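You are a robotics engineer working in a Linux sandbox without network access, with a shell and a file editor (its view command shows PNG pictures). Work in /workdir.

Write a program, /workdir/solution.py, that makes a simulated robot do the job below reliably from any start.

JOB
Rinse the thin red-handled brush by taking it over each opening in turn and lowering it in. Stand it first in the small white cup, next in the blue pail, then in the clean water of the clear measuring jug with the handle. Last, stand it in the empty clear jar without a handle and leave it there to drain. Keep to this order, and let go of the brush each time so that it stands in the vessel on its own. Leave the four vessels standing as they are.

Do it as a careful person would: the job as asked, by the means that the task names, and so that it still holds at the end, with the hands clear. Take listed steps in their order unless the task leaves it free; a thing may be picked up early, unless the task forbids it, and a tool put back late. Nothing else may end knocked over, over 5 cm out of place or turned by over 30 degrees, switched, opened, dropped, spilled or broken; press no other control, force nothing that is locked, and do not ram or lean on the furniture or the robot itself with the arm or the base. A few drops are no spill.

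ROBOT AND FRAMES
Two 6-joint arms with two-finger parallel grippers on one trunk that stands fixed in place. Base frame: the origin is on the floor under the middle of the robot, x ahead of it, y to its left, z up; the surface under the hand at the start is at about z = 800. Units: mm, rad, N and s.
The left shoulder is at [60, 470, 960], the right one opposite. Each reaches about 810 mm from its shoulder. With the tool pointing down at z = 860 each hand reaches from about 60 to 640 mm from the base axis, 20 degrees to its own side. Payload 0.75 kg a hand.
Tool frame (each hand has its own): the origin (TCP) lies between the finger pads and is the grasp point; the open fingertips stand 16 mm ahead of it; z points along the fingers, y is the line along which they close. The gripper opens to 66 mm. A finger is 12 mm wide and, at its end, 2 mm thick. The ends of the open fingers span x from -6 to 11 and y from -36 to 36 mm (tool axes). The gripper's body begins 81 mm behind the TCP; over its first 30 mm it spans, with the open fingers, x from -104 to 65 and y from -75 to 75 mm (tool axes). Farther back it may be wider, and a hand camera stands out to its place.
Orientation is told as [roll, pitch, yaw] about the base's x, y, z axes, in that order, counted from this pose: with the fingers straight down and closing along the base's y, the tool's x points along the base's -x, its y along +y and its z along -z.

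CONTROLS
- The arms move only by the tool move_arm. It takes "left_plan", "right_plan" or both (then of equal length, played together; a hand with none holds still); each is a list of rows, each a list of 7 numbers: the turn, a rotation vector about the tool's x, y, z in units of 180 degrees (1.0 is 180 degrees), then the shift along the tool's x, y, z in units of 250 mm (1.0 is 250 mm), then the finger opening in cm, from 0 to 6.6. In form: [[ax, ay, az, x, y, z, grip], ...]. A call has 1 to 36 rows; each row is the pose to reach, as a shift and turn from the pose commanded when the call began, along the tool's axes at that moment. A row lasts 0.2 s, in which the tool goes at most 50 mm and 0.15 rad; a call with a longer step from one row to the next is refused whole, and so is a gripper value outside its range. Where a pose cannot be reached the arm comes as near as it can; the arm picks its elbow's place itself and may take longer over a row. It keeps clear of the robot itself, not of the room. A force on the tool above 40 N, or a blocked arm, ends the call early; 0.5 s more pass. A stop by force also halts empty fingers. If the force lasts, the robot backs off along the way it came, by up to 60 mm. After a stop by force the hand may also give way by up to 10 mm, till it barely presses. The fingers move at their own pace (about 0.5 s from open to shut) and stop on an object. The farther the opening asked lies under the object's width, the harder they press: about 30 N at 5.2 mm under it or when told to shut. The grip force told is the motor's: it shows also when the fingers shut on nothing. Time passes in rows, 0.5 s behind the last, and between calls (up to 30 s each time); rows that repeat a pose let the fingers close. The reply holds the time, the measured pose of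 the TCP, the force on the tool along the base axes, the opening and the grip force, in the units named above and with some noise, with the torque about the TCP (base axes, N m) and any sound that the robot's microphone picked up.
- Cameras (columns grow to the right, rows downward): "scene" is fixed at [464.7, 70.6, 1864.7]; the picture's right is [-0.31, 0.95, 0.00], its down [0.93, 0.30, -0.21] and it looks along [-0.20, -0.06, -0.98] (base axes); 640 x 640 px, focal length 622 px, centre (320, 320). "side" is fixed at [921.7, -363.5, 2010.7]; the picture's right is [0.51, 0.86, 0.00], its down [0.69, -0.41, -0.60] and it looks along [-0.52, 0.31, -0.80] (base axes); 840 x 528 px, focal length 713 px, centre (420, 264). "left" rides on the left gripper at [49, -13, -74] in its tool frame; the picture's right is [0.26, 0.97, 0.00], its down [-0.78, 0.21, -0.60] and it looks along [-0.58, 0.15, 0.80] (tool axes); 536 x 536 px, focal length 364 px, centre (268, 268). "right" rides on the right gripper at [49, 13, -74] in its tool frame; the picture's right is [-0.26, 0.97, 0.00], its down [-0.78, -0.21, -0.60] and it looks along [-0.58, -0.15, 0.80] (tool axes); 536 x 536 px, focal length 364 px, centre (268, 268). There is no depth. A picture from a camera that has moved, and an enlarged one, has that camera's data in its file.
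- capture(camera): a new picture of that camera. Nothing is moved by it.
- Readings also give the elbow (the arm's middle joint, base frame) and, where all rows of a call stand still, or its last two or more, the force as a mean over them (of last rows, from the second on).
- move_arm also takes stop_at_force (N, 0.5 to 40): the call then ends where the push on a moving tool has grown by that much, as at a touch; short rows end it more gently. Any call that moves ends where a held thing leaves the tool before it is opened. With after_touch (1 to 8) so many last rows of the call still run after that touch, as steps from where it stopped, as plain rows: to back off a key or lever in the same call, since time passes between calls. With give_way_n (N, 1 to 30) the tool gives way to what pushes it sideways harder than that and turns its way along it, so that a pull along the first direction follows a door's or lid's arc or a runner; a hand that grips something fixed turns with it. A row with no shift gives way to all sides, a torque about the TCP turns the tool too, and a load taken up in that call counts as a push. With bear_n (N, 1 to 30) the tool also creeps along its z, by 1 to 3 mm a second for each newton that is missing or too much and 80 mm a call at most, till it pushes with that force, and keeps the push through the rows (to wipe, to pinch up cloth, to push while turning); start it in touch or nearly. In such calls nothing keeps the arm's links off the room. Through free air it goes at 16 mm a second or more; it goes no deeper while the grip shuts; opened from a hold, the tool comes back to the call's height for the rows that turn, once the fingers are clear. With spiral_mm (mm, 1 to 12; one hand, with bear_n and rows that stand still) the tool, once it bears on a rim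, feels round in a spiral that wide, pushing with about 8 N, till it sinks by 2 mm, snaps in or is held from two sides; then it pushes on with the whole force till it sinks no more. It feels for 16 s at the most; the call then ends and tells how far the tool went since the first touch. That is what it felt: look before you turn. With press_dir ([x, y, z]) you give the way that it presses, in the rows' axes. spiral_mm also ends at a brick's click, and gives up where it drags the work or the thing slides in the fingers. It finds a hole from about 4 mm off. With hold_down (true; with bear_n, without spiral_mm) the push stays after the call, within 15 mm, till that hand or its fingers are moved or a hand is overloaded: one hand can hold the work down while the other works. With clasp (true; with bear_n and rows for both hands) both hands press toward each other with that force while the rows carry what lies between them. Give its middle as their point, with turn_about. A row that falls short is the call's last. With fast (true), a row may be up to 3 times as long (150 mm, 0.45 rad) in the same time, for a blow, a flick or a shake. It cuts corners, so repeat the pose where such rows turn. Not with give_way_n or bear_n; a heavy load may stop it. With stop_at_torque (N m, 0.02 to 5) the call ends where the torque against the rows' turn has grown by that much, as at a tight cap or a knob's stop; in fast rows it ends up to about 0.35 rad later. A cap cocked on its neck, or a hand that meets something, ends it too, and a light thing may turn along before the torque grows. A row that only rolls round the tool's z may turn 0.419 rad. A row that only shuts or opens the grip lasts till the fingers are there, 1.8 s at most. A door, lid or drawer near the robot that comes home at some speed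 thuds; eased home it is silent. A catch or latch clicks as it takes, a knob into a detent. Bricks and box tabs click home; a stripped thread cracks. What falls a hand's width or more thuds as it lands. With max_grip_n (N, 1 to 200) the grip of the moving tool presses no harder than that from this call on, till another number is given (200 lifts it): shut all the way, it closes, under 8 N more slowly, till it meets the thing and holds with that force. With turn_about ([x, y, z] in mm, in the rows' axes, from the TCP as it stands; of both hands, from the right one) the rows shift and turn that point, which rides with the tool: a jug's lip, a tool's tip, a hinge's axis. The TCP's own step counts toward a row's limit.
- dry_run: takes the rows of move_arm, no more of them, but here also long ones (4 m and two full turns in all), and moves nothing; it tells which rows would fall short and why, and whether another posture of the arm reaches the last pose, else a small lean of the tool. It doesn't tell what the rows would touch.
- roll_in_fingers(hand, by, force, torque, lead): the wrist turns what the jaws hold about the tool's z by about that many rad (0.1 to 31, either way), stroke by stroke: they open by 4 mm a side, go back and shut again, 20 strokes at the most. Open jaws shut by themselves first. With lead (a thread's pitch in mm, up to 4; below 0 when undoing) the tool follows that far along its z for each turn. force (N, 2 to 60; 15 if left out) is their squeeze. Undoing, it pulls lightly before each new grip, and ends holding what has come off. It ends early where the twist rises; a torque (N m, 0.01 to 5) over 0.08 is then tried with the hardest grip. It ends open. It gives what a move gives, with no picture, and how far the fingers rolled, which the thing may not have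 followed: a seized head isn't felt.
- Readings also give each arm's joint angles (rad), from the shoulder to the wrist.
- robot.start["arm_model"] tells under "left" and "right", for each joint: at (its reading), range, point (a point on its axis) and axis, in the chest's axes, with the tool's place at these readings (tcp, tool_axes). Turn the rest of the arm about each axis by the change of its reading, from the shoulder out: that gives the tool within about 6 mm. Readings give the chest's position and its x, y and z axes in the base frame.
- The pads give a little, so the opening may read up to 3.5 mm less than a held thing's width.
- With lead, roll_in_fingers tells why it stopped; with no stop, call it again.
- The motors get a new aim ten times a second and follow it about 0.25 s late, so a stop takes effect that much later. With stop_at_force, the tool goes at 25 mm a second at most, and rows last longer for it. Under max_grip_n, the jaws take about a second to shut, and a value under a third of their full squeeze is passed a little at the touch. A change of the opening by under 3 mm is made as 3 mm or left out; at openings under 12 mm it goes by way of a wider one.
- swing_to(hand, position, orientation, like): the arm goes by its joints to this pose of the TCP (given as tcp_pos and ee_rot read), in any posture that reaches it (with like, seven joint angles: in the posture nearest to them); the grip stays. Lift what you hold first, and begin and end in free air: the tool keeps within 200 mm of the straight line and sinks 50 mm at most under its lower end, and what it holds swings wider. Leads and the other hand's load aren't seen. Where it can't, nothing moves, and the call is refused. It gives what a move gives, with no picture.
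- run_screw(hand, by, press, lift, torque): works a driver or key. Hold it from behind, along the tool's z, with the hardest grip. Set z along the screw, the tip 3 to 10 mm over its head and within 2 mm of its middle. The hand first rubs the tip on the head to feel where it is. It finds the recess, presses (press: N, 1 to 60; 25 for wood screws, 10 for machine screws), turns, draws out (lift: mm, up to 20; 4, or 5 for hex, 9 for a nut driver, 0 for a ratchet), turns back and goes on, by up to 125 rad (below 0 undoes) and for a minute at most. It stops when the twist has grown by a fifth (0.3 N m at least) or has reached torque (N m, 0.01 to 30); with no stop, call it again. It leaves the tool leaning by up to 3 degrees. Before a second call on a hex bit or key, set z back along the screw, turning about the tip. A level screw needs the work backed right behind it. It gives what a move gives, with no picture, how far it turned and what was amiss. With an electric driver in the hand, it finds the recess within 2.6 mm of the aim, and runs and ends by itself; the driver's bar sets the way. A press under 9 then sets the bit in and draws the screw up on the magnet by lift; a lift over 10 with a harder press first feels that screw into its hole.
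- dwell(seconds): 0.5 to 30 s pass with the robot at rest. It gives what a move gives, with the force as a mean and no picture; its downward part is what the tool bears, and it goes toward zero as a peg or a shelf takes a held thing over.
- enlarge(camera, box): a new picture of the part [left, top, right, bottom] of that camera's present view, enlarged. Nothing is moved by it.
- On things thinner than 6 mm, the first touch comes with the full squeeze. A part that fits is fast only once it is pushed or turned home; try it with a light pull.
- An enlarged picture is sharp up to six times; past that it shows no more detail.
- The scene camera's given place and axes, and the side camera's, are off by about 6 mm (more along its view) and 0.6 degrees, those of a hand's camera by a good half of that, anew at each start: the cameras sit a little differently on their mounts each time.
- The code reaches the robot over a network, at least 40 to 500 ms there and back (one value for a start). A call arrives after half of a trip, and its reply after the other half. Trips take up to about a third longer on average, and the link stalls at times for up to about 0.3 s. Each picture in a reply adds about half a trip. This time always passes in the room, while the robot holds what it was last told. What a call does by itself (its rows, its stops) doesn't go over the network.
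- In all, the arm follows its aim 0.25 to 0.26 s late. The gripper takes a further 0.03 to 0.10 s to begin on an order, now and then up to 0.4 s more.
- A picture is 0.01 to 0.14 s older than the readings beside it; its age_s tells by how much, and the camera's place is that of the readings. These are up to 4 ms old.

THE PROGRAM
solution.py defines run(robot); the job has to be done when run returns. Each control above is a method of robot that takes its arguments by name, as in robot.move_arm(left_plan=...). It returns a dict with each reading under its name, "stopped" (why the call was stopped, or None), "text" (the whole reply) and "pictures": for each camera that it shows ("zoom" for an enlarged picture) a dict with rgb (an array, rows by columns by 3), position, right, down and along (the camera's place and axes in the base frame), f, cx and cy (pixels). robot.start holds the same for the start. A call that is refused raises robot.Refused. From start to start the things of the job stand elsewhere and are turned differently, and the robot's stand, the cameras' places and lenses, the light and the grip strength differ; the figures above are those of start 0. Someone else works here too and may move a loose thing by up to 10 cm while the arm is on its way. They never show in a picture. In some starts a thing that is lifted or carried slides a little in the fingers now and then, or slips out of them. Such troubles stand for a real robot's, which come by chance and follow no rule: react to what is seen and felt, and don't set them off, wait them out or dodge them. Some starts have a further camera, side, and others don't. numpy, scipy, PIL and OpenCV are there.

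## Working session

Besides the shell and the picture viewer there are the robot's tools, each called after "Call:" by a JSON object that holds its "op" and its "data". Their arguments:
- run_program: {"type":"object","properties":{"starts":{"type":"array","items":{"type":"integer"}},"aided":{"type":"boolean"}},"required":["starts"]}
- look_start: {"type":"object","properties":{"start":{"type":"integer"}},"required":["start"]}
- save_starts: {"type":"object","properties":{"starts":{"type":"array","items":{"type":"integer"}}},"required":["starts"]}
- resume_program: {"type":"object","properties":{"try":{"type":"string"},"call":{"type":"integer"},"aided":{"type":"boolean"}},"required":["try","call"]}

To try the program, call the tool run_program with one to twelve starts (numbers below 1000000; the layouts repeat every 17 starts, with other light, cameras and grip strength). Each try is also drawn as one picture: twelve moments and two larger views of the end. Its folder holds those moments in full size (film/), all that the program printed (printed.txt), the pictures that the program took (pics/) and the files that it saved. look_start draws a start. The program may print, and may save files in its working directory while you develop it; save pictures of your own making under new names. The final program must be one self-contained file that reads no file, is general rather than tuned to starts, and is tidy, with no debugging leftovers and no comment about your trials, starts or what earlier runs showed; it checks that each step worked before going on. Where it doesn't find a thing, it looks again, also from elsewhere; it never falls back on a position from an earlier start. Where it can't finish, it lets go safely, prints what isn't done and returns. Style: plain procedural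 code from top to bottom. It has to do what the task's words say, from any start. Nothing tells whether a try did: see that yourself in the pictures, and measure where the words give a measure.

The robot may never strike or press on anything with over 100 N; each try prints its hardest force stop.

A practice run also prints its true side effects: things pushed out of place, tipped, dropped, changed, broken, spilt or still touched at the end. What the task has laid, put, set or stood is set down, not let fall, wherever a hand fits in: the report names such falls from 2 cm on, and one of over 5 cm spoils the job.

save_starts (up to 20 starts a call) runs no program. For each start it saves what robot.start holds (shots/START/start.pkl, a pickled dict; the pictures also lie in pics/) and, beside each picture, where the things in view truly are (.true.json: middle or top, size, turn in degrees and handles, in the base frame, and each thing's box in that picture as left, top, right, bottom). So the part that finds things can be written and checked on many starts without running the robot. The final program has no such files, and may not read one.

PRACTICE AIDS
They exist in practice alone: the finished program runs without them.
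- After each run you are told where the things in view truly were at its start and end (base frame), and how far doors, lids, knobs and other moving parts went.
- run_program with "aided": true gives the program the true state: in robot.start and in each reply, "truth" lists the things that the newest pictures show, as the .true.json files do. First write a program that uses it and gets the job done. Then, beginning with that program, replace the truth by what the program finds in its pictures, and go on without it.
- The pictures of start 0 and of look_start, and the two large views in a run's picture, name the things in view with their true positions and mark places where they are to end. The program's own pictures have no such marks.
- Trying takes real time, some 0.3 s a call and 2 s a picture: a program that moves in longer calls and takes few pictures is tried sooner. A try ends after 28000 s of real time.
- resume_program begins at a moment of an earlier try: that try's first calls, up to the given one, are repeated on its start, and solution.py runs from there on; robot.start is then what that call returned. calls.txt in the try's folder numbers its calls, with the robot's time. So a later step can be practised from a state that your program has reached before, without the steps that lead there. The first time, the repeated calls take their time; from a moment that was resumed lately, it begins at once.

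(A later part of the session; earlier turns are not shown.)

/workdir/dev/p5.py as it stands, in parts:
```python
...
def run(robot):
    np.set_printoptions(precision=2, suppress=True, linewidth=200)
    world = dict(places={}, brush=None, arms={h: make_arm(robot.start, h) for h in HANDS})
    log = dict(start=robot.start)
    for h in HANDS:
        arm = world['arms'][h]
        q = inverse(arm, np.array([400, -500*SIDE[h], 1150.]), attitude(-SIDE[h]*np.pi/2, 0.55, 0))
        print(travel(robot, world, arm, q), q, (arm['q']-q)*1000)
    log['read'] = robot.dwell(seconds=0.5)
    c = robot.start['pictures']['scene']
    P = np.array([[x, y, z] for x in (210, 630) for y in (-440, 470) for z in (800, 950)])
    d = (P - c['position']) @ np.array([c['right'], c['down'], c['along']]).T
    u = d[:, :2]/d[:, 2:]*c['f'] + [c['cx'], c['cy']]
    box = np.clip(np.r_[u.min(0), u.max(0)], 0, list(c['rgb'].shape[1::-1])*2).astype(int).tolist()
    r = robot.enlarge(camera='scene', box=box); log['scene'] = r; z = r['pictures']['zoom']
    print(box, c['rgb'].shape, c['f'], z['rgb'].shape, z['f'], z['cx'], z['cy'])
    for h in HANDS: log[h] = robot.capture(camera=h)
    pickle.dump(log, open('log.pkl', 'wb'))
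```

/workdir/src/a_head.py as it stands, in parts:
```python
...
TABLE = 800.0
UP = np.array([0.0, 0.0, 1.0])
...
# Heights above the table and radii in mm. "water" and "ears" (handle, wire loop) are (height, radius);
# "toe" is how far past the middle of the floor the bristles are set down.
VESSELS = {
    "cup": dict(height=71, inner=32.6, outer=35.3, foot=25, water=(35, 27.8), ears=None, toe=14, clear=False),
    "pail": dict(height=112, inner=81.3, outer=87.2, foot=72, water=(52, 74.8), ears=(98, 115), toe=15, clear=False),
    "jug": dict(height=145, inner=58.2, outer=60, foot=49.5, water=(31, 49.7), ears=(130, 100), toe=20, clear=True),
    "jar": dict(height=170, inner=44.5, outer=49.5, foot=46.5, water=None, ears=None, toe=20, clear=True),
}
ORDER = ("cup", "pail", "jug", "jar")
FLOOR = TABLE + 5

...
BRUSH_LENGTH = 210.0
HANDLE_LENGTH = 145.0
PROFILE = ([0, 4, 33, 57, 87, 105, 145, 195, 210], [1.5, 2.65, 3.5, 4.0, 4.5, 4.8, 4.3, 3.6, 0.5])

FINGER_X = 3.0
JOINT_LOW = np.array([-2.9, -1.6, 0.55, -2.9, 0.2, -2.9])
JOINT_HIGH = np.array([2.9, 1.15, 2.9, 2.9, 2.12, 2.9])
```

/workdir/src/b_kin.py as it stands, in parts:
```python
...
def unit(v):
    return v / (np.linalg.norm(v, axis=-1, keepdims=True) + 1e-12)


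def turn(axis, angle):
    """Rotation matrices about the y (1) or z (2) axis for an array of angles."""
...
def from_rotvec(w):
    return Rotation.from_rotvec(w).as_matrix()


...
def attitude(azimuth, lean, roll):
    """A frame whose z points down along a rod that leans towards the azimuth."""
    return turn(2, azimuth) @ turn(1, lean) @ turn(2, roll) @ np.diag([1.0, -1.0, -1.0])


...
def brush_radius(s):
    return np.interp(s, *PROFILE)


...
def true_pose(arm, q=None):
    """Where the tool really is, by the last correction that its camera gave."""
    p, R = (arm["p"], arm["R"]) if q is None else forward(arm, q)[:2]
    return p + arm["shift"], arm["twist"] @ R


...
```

View /workdir/dev/t.png

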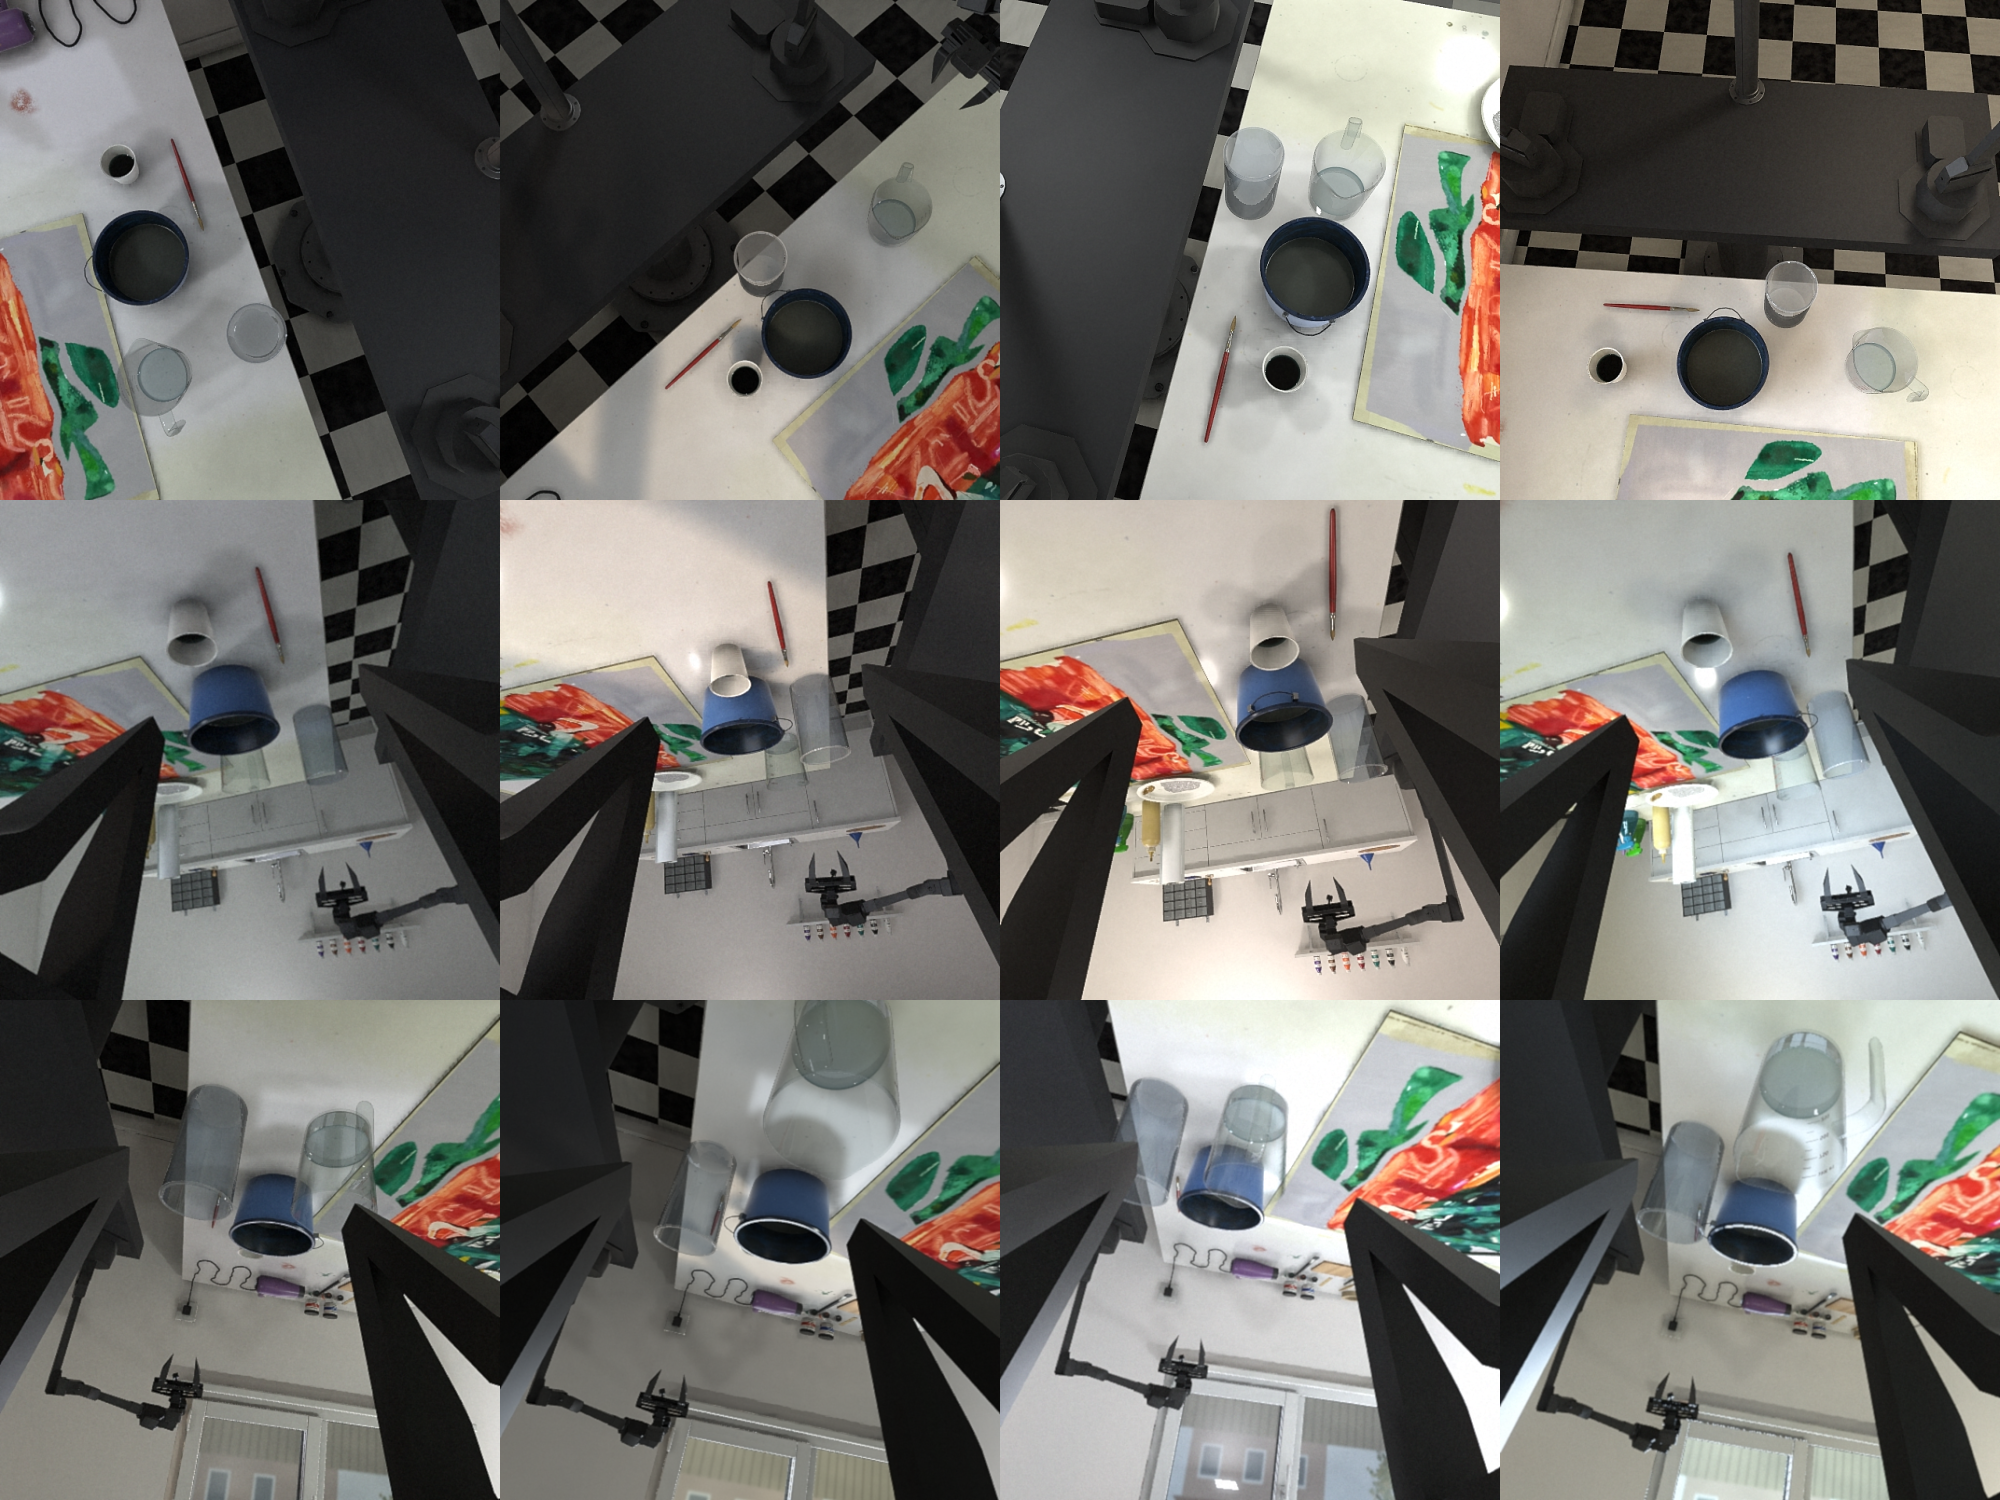

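```bash
cd /workdir; cat > src/d_see.py <<'E'


# ---------------------------------------------------------------- pictures

def heading(normal, fold):
    return (normal[..., 0] + 1j * normal[..., 1]) ** fold


def find_edges(image, floor, blur, fold):
    """Edge points of an image, and a blurred map of their directions. With fold 1, the bright side matters."""
    rows, columns = image.shape[:2]
    gy, gx = np.gradient(cv2.GaussianBlur(image, (0, 0), 1.1).reshape(rows, columns, -1), axis=(0, 1))
    tensor = ((gx + 1j * gy) ** 2).mean(2)
    strength, angle = np.abs(tensor) ** 0.5, np.angle(tensor) / 2
    nx, ny = np.cos(angle), np.sin(angle)
    x, y = np.meshgrid(np.arange(columns, dtype=np.float32), np.arange(rows, dtype=np.float32))
    ahead, behind = (cv2.remap(strength, x + k * nx, y + k * ny, cv2.INTER_LINEAR) for k in (1, -1))
    noise = np.percentile(strength, 35) + floor
    keep = (strength > ahead) & (strength >= behind) & (strength > 2.5 * noise)
    keep &= (x > 2) & (y > 2) & (x < columns - 3) & (y < rows - 3)
    normal = np.c_[nx[keep], ny[keep]]
    offset = (ahead - behind)[keep] / (2 * strength - ahead - behind)[keep] / 2
    point = np.c_[x[keep], y[keep]] + 0.5 + offset[:, None] * normal
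    normal *= np.where((gx[..., 0] * nx + gy[..., 0] * ny)[keep] > 0, -1, 1)[:, None]
    weight = 1 / (1 + (4 * noise / strength[keep]) ** 2)
    z, key = heading(normal, 2), heading(normal, fold) * (6 if fold == 2 else 40)
    field = np.zeros((rows, columns, 4), np.float32)
    field[keep] = np.c_[z.real, z.imag, (z * z).real, (z * z).imag] * weight[:, None] * 1.25 * blur
    return dict(point=point, normal=normal, weight=weight, fold=fold, tree=cKDTree(np.c_[point, key.real, key.imag]),
                field=cv2.GaussianBlur(field, (0, 0), blur))


def make_view(picture, C, R, distance):
    """A picture taken from C with axes R, prepared for finding things at about the given distance."""
    rgb = picture["rgb"].astype(np.float32)
    r, g, b = np.moveaxis(rgb, 2, 0)
    redness = np.clip((np.minimum(r - g, r - 2 * g + b) / (r + g + b + 30) - 0.06) / 0.2, 0, 1)
    blur = 2.0 * picture["f"] / distance
    return dict(C=C, R=R, f=picture["f"], centre=np.array([picture["cx"], picture["cy"]]), redness=redness,
                any=find_edges(np.log(rgb + 25), 3e-4, np.clip(blur, 1.2, 4), 2),
                red=find_edges(redness, 0.015, np.clip(blur, 1.5, 8), 1), fix=np.zeros(6))


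def corrected(view, fix):
    """The view with its camera shifted and turned by six numbers."""
    return dict(view, C=view["C"] + fix[:3] - view["fix"][:3], fix=fix.copy(),
                R=from_rotvec(fix[3:]) @ from_rotvec(-view["fix"][3:]) @ view["R"])


def camera_pose(picture):
    axes = np.array([picture["right"], picture["down"], picture["along"]]).T
    return np.array(picture["position"], float), Rotation.from_matrix(axes).as_matrix()


def project(view, P, T):
    """Pixels, depths, picture normals and sight-plane normals of edge points P with tangents T."""
    ray = P - view["C"]
    d, plane = ray @ view["R"], np.cross(T, ray)
    normal = (plane @ view["R"])[..., :2]
    size = np.linalg.norm(normal, axis=-1, keepdims=True) + 1e-9
    depth = np.maximum(d[..., 2], 1e-3)
    return d[..., :2] / depth[..., None] * view["f"] + view["centre"], depth, normal / size, plane / size


def in_picture(view, pixel):
    return ((pixel >= 0) & (pixel < view["redness"].shape[::-1])).all(-1)


def edge_score(view, kind, P, T):
    """For each model edge point, from about 0 to 1, how well the picture shows such an edge there."""
    pixel, _, normal, _ = project(view, P, T)
    inside = in_picture(view, pixel)
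    column, row = np.moveaxis(np.where(inside[..., None], pixel, 0).astype(int), -1, 0)
    field, z = view[kind]["field"][row, column], heading(normal, 2)
    score = field[..., 0] * z.real + field[..., 1] * z.imag + field[..., 2] * (z * z).real + field[..., 3] * (z * z).imag
    return np.clip(score, -0.3, 1) * inside


def match_edges(edges, pixel, normal, tolerance):
    """Distance to the nearest like edge along each normal, and how far to trust that match."""
    if not len(edges["point"]):
        return np.zeros((2, len(pixel)))
    key = heading(normal, edges["fold"]) * (6 if edges["fold"] == 2 else 40)
    nearest = edges["tree"].query(np.c_[pixel, key.real, key.imag])[1]
    gap = edges["point"][nearest] - pixel
    miss = (gap * normal).sum(1)
    alike = heading(edges["normal"][nearest], edges["fold"]) * heading(normal, edges["fold"]).conj()
    valid = (np.abs(np.angle(alike)) < 0.65) & (np.linalg.norm(gap, axis=1) < 2.5 * tolerance + 2)
    return np.array([miss, valid * edges["weight"][nearest] / (1 + (miss / tolerance) ** 2) ** 2])


# ---------------------------------------------------------------- outlines

def vessel_rings(name, spacing):
    """Points and tangents along the rim, foot and water line of a vessel that stands at the origin."""
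    v = VESSELS[name]
    rings = [(v["height"], v["inner"]), (v["height"], v["outer"]), (0, v["foot"])] + [v["water"]] * bool(v["water"])
    z, r, a = np.array([(z, r, a) for z, r in rings for a in z + r + np.arange(0, 2 * np.pi, spacing / r)]).T
    return np.c_[r * np.cos(a), r * np.sin(a), TABLE + z], np.c_[-np.sin(a), np.cos(a), 0 * a]


def vessel_outline(name, xy, C):
    v = VESSELS[name]
    P, T = vessel_rings(name, 5)
    flare, offset = (v["inner"] + 2 - v["foot"]) / v["height"], C[:2] - xy
    cosine = (v["foot"] + flare * (C[2] - TABLE)) / np.linalg.norm(offset)
    for side in (-1, 1) if cosine < 0.9 else ():
        a = np.arctan2(offset[1], offset[0]) + side * np.arccos(cosine)
        out, z = np.array([np.cos(a), np.sin(a), 0]), np.arange(8, v["height"] - 12, 7.0)[:, None]
        P = np.vstack([P, (v["foot"] + flare * z) * out + (TABLE + z) * UP])
        T = np.vstack([T, np.tile(UP + flare * out, (len(z), 1))])
    return P + np.r_[xy, 0], T


def brush_outline(C, butt, axis, count=24):
    """Points, tangents and stations along both flanks and across both ends of the red handle, as seen from C."""
    s = np.r_[np.tile(np.linspace(5, HANDLE_LENGTH - 5, count), 2), [0] * (count // 6), [HANDLE_LENGTH] * (count // 6)]
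    sign = np.repeat([1, -1, 1, -1], [count, count, count // 6, count // 6])[:, None]
    flank = ((s > 0) & (s < HANDLE_LENGTH))[:, None]
    axis = axis[..., None, :]
    middle = butt[..., None, :] + s[:, None] * axis
    across = unit(np.cross(axis, middle - C))
    facing = np.cross(axis, across) * np.where(sign < 0, 1, -np.sign((axis * (middle - C)).sum(-1, keepdims=True)))
    P = middle + brush_radius(s)[:, None] * np.where(flank, sign * across, facing)
    return P, sign * np.where(flank, axis, across), s


def hidden(places, P, C):
    """Which points lie behind the wall, or under the water, of a vessel that cannot be seen through."""
    result = np.zeros(len(P), bool)
    for name, xy in places.items():
        v = VESSELS[name]
        if v["clear"]:
            continue
        z = P[:, 2:] + (TABLE + v["height"] - P[:, 2:]) * np.linspace(0, 1, 10)
        along = np.clip((z - P[:, 2:]) / (C[2] - P[:, 2:]), 0, 1)[..., None]
        radius = np.linalg.norm(P[:, None, :2] + along * (C[:2] - P[:, None, :2]) - xy, axis=2)
        inside = radius < np.interp(z - TABLE, [0, v["height"]], [v["foot"] - 1.5, v["inner"] + 1])
        sunk = P[:, 2] < TABLE + v["water"][0] - 1
        result |= (P[:, 2] < TABLE + v["height"] - 1) & inside.any(1) & (sunk | ~inside.all(1))
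    return result


def outlines(C, places, brush):
    """Visible edge points and tangents of all things, and each point's share in the four vessels, butt and bristles."""
    parts = []
    for name, xy in places.items():
        P, T = vessel_outline(name, xy, C)
        parts.append((P, T, np.tile(np.eye(6)[ORDER.index(name)], (len(P), 1))))
    if brush is not None:
        P, T, s = brush_outline(C, *brush)
        parts.append((P, T, np.c_[np.zeros((len(s), 4)), 1 - s / BRUSH_LENGTH, s / BRUSH_LENGTH]))
    P, T, share = (np.vstack(part) for part in zip(*parts))
    visible = ~hidden(places, P, C)
    return P[visible], T[visible], share[visible]


# ---------------------------------------------------------------- fitting

def adjust(views, places, brush=None, slack=None):
    """Moves cameras, vessels and brush, each within its doubt, until the outlines lie on the edges in the pictures.

    Returns the views, the places, the brush, how many points of each thing each view bears out, and the strain."""
    first = 6 * len(views)
    doubts = [view["doubt"] for view in views] + [[2.0, 2.0, 0.01]] * 4 + [np.ones(6) if brush is None else slack]
    prior = np.diag(np.concatenate(doubts) ** -2.0)
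    if brush is not None:
        prior[-6:, -6:] += 100 * np.outer(np.r_[brush[1], -brush[1]], np.r_[brush[1], -brush[1]])
    x = np.concatenate([view["fix"] for view in views] + [np.zeros(18)])
    models = [outlines(view["C"], places, brush) for view in views]
    support = np.zeros((len(views), 5))
    for loose, spare in ((7, 10), (6, 7), (5, 5), (4, 3), (3, 1.5), (2, 0.7), (2, 0.3), (1.5, 0.2), (1.5, 0.2)):
        H, g = prior.copy(), -prior @ x
        for i, (P, T, share) in enumerate(models):
            view = corrected(views[i], x[6 * i:6 * i + 6])
            P = P + share @ x[first:].reshape(6, 3)
            pixel, depth, normal, plane = project(view, P, T)
            seen, red, scale = in_picture(view, pixel), share[:, 4] > 0, depth / view["f"]
            tolerance = loose * np.hypot(0.6 * scale, 0.3) + spare * red
            match = np.zeros((2, len(P)))
            for kind, k in (("any", seen & ~red), ("red", seen & red)):
                match[:, k] = match_edges(view[kind], pixel[k], normal[k], tolerance[k] / scale[k])
            J = np.zeros((len(P), len(x)))
            J[:, 6 * i:6 * i + 6] = -np.c_[plane, np.cross(P - view["C"], plane)]
            J[:, first:] = (share[:, :, None] * plane[:, None]).reshape(-1, 18)
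            weighted = J.T * match[1] / (2 * tolerance ** 2)
            H += weighted @ J
            g += weighted @ (match[0] * scale)
            support[i] = match[1] @ np.c_[share[:, :4], red]
        x += np.linalg.solve(H, g)
    moves = x[first:].reshape(6, 3)
    if brush is not None:
        brush = brush[0] + moves[4], unit(BRUSH_LENGTH * brush[1] + moves[5] - moves[4])
    return ([corrected(view, x[6 * i:6 * i + 6]) for i, view in enumerate(views)],
            {name: xy + moves[ORDER.index(name), :2] for name, xy in places.items()}, brush, support, x @ prior @ x)


def grid(*axes):
    return np.stack(np.meshgrid(*axes, indexing="ij"), -1).reshape(-1, len(axes))


def in_batches(function, items):
    return np.concatenate([function(items[i:i + 1000]) for i in range(0, len(items), 1000)])


def register(view, places):
    """Finds how a hand's camera is really turned, from where the vessels show in its picture."""
    P, T, _ = outlines(view["C"], places, None)
    near = np.flatnonzero((np.abs(project(view, P, T)[0] - view["centre"]) < view["centre"] + 30).all(1))
    near = near[::len(near) // 150 + 1]
    span = 2.5 * view["doubt"][3]
    pans, rolls = np.arange(-span, span, 0.008), np.linspace(-0.7 * span, 0.7 * span, 7)
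    turns = grid(pans, pans, rolls) @ view["R"].T
    score = in_batches(lambda w: edge_score(dict(view, R=from_rotvec(w) @ view["R"]), "any", P[near], T[near]).sum(1), turns)
    peaks = np.flatnonzero(score == maximum_filter(score.reshape(len(pans), len(pans), -1), 3).ravel())
    starts = [np.zeros(3)] + list(turns[peaks[np.argsort(-score[peaks])[:4]]])
    fits = [adjust([corrected(view, np.r_[0, 0, 0, w])], places) for w in starts]
    return max(fits, key=lambda fit: fit[3].sum() - 1.5 * fit[4])[0][0]


def calibrate_mount(arm, picture):
    """Finds where the camera really sits on the hand, from the tips of the open fingers in its picture."""
    C, R = camera_pose(picture)
    C, R = arm["R"].T @ (C - arm["p"]), arm["R"].T @ R
    t = np.linspace(0.12, 0.88, 12)[:, None]
    corners = FINGER_CORNERS + [0, arm["width"] / 2, 0]
    lines = [(corners[i] * [1, side, 1], corners[j] * [1, side, 1]) for side in (-1, 1) for i, j in ((0, 1), (0, 2), (1, 3))]
    P, T = np.vstack([a + t * (b - a) for a, b in lines]), np.vstack([0 * t + b - a for a, b in lines])
    for span, distance in ((8.0, 200), (1.6, 500)):
        view = make_view(picture, C, R, distance)
        offsets = grid(*[np.linspace(-span, span, 17)] * 3)
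        score = in_batches(lambda d: edge_score(dict(view, C=C + d[:, None]), "any", P, T).mean(1), offsets)
        weight = np.exp((score - score.max()) * 60 - (offsets ** 2).sum(1) / 50)
        C = C + weight @ offsets / weight.sum()
    arm["mount"] = C, R


def vessel_scores(views, name, spots):
    P, T = vessel_rings(name, VESSELS[name]["outer"] / 4.5)
    return sum(in_batches(lambda xy: edge_score(view, "any", P + np.c_[xy, 0 * xy[:, 0]][:, None], T).mean(1), spots)
               for view in views)


def find_vessels(views, places):
    """Searches the table for the vessels not yet found, and round the others in case they have been moved."""
    places = dict(places)
    for name in ("pail", "cup", "jar", "jug"):
        if name in places:
            spots = grid(*[np.arange(-115, 116, 2.5)] * 2)
            spots = places[name] + spots[np.linalg.norm(spots, axis=1) < 116]
            need = 1.25 * vessel_scores(views, name, places[name][None])[0] + 0.1
        else:
            spots, need = grid(*(np.arange(low, high, 2.5) for low, high in WORK_AREA)), 0
        if need > 0.9 * len(views):
            continue
        for other, xy in places.items():
            if other != name:
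                spots = spots[np.linalg.norm(spots - xy, axis=1) > VESSELS[name]["foot"] + VESSELS[other]["foot"]]
        score = vessel_scores(views, name, spots)
        if score.max() > max(need, VESSEL_SCORE):
            places[name] = spots[score.argmax()]
    return places


def leaning_brush(places, name, azimuth, toe, gap=0.0):
    """Butt and axis of a brush with its bristles past a vessel's middle by toe, and a gap between shaft and rim."""
    v = VESSELS[name]
    rise, run = TABLE + v["height"] - FLOOR, toe + v["inner"] - gap
    slant = np.hypot(run, rise)
    axis = attitude(azimuth, np.arctan2(run, rise) - np.arcsin(brush_radius(BRUSH_LENGTH - slant) / slant), 0)[..., 2]
    tip = np.r_[places[name], FLOOR] - np.stack([toe * np.cos(azimuth), toe * np.sin(azimuth), 0 * azimuth], -1)
    return tip - BRUSH_LENGTH * axis, axis


def loose_poses(view):
    """Butts and axes of all brushes that would show as one of the thin red streaks in the picture."""
    count, labels, stats, _ = cv2.connectedComponentsWithStats((view["redness"] > 0.5).astype(np.uint8))
    heights = np.arange(LYING, TABLE + 200, 4)
    poses = [np.zeros((0, 6))]
    for k in np.flatnonzero(stats[1:, 4] > 25) + 1:
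        pixels = np.argwhere(labels == k)[:, ::-1] + 0.5
        _, spread, directions = np.linalg.svd(pixels - pixels.mean(0), full_matrices=False)
        if spread[0] < 4 * spread[1]:
            continue
        t = (pixels - pixels.mean(0)) @ directions[0]
        ends = pixels.mean(0) + np.outer([t.min() - 0.5, t.max() + 0.5], directions[0])
        rays = np.c_[(ends - view["centre"]) / view["f"], [1, 1]] @ view["R"].T
        ends = view["C"] + rays[:, None] * ((heights - view["C"][2]) / rays[:, 2:])[..., None]
        for a, b in (ends, ends[::-1]):
            i, j = np.nonzero(np.abs(np.linalg.norm(a[:, None] - b, axis=2) - HANDLE_LENGTH) < 2.5)
            flat = unit(b[0] - a[0])
            poses += [np.c_[a[i], unit(b[j] - a[i])], np.r_[a[0], flat], np.r_[b[0] - HANDLE_LENGTH * flat, flat]]
    poses = np.vstack(poses)
    middle = poses[:, :3] + 100 * poses[:, 3:]
    able = ((middle[:, :2] > WORK_AREA[:, 0]) & (middle[:, :2] < WORK_AREA[:, 1])).all(1)
    able &= poses[:, 2] + BRUSH_LENGTH * poses[:, 5] > TABLE - 3
    return poses[able, :3], poses[able, 3:]


def brush_guesses(world, views):
    """The likeliest pose of the brush for each way it may be: as before, in the hand, in a vessel, or loose."""
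    families = []
    for arm in world["arms"].values():
        if arm["held"] is not None:
            pivot, slide = grid(np.arange(-0.7, 0.7, 0.025), np.arange(-12, 45, 3.0)).T
            pads = np.array([FINGER_X, 0, 9])
            axes = turn(1, pivot) @ arm["held"][1]
            butts = pads + turn(1, pivot) @ (arm["held"][0] - pads) + slide[:, None] * axes
            p, R = true_pose(arm)
            families.append((p + butts @ R.T, axes @ R.T))
    for name in world["places"]:
        azimuth, toe = grid(np.radians(np.arange(0, 360, 2.0)), VESSELS[name]["corner"] * np.linspace(0.2, 1, 5)).T
        families.append(leaning_brush(world["places"], name, azimuth, toe))
    butts, axes = (np.vstack(part) for part in zip(*map(loose_poses, views)))
    flat = (np.abs(axes[:, 2]) < 0.001) & (butts[:, 2] < LYING + 1)
    families.append((butts[~flat], axes[~flat]))
    guesses = []
    for butts, axes in [(butts[flat], axes[flat])] + families:
        if len(butts):
            score = sum(edge_score(view, "red", *brush_outline(view["C"], butts, axes, 12)[:2]).mean(1) for view in views)
            guesses.append((score.max(), butts[score.argmax()], axes[score.argmax()]))
    best = max([score for score, _, _ in guesses], default=0)
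    guesses = [(butt, axis) for score, butt, axis in guesses if score > max(0.2, 0.6 * best)]
    return guesses + [(butt + HANDLE_LENGTH * axis, -axis) for butt, axis in guesses if is_lying((butt, axis))]


def is_lying(brush):
    return max(brush[0][2], brush[0][2] + BRUSH_LENGTH * brush[1][2]) < LYING + 6


def vessel_holding(places, brush):
    """The vessel in which the brush stands with its bristles on the floor, or None."""
    tip = brush[0] + BRUSH_LENGTH * brush[1]
    for name, xy in places.items():
        if tip[2] < FLOOR + 12 and brush[1][2] < -0.4 and np.linalg.norm(tip[:2] - xy) < VESSELS[name]["foot"] + 3:
            return name
    return None
E
python - <<'E'
s=open('/workdir/src/a_head.py').read()
s=s.replace('''# "toe" is how far past the middle of the floor the bristles are set down.''','''# "corner" is how far from the middle of the floor the bristles of a leaning brush come to rest.''')
s=s.replace("toe=14","corner=19").replace("toe=15","corner=65").replace("toe=20, clear=True),\n    \"jar\"","corner=44, clear=True),\n    \"jar\"").replace("toe=20","corner=40")
s=s.replace("FLOOR = TABLE + 5","FLOOR = TABLE + 1.5\nLYING = TABLE + 4.7\nWORK_AREA = np.array([[190.0, 660.0], [-480.0, 500.0]])\nVESSEL_SCORE = 0.3")
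s=s.replace("[1.5, 2.65,","[2.3, 2.65,")
s=s.replace("FINGER_X = 3.0","FINGER_X = 3.0\nFINGER_CORNERS = np.array([[8.3, 0.2, 17.6], [-2.1, 0.1, 17.6], [13.9, 16.5, -14], [-12.9, 3.0, -14]])")
open('/workdir/src/a_head.py','w').write(s)
E
cat > dev/lib.py <<'E'
import pickle, time, sys, glob
for f in ('a_head','b_kin','d_see'): exec(compile(open(f'/workdir/src/{f}.py').read(), f, 'exec'))
np.set_printoptions(precision=2,suppress=True,linewidth=220)
NM={'mixing cup':'cup','water pail':'pail','measuring jug':'jug','clear water jar':'jar'}
def truexy(truth):
    o={}
    for t in truth:
        if t['name'] in NM:
            c=np.array(t['centre'][:2]); a=np.radians(t['yaw'])
            if NM[t['name']]=='jug':
                d=np.array(t['handles'][0][:2])-c; c=c-15*d/np.linalg.norm(d)
            if NM[t['name']]=='pail': c=c+2*np.array([np.sin(a),-np.cos(a)])
            o[NM[t['name']]]=c
    return o
def truebrush(truth):
    for t in truth:
        if t['name']=='red round brush':
            a=np.radians(t['yaw']); c=np.array(t['centre']); h=t['foot_top_z'][1]-t['foot_top_z'][0]
            tl=np.arcsin(np.clip((h-1)/210,0,1)) if h>22 else 0.
            ax=np.array([np.cos(a)*np.cos(tl),np.sin(a)*np.cos(tl),-np.sin(tl)])
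            return c-105*ax, ax
def draw(rgb,view,places,brush):
    im=np.ascontiguousarray(rgb).copy(); P,T,sh=outlines(view['C'],places,brush)
    for p,s in zip(project(view,P,T)[0],sh):
        if abs(p).max()<2000: cv2.circle(im,(int((p[0]-.5)*16),int((p[1]-.5)*16)),14,(0,255,0) if s[4]>0 else (255,255,0),-1,cv2.LINE_AA,4)
    return im
E
cat > dev/t1.py <<'E'
exec(open('dev/lib.py').read())
for d in sorted(glob.glob('runs/007_*')):
    L=pickle.load(open(d+'/log.pkl','rb')); pic=L['scene']['pictures']['zoom']; tr=truexy(L['scene']['truth'])
    C,R=camera_pose(pic); t0=time.time(); v=make_view(pic,C,R,C[2]-850); t1=time.time()
    spots=grid(*(np.arange(low, high, 2.5) for low, high in WORK_AREA)); o=[]
    for n in ORDER:
        sc=vessel_scores([v],n,spots); near=np.linalg.norm(spots-tr[n],axis=1)<25
        free=np.all([np.linalg.norm(spots-tr[k],axis=1)>40 for k in tr],0)
        o.append('%s %.2f/%.2f/%.2f'%(n,sc[near].max(),sc[~near].max(),sc[free].max()))
    print(d[-3:],'mm/px %.1f'%((C[2]-850)/pic['f']),*o,'t %.1f %.1f'%(t1-t0,time.time()-t1))
E
python dev/t1.py
```

```text
100 mm/px 1.5 cup 0.56/0.23/0.19 pail 0.65/0.29/0.16 jug 0.66/0.39/0.26 jar 0.51/0.30/0.20 t 0.3 10.1
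101 mm/px 1.6 cup 0.57/0.32/0.20 pail 0.66/0.22/0.22 jug 0.52/0.24/0.20 jar 0.56/0.33/0.33 t 0.2 8.3
102 mm/px 1.4 cup 0.55/0.24/0.23 pail 0.71/0.28/0.21 jug 0.78/0.30/0.19 jar 0.52/0.53/0.20 t 0.2 8.3
103 mm/px 1.6 cup 0.55/0.25/0.20 pail 0.68/0.32/0.16 jug 0.78/0.34/0.21 jar 0.53/0.40/0.23 t 0.2 11.0
104 mm/px 1.3 cup 0.73/0.23/0.23 pail 0.65/0.41/0.23 jug 0.50/0.31/0.22 jar 0.48/0.31/0.31 t 0.2 12.0
105 mm/px 1.5 cup 0.63/0.23/0.20 pail 0.65/0.25/0.25 jug 0.49/0.28/0.18 jar 0.52/0.26/0.26 t 0.2 10.4
106 mm/px 1.5 cup 0.68/0.25/0.21 pail 0.70/0.27/0.17 jug 0.54/0.30/0.17 jar 0.57/0.26/0.26 t 0.2 10.9
107 mm/px 1.6 cup 0.56/0.29/0.22 pail 0.66/0.44/0.22 jug 0.59/0.37/0.23 jar 0.52/0.34/0.23 t 0.2 9.3
108 mm/px 1.7 cup 0.61/0.27/0.23 pail 0.71/0.36/0.31 jug 0.62/0.29/0.22 jar 0.48/0.30/0.19 t 0.2 10.0
109 mm/px 1.4 cup 0.61/0.32/0.18 pail 0.76/0.42/0.17 jug 0.74/0.34/0.22 jar 0.63/0.33/0.27 t 0.1 8.6
110 mm/px 1.6 cup 0.57/0.23/0.17 pail 0.68/0.28/0.15 jug 0.45/0.34/0.14 jar 0.56/0.27/0.27 t 0.1 10.3
111 mm/px 1.5 cup 0.53/0.24/0.19 pail 0.73/0.27/0.24 jug 0.75/0.31/0.19 jar 0.52/0.28/0.20 t 0.2 10.6
```

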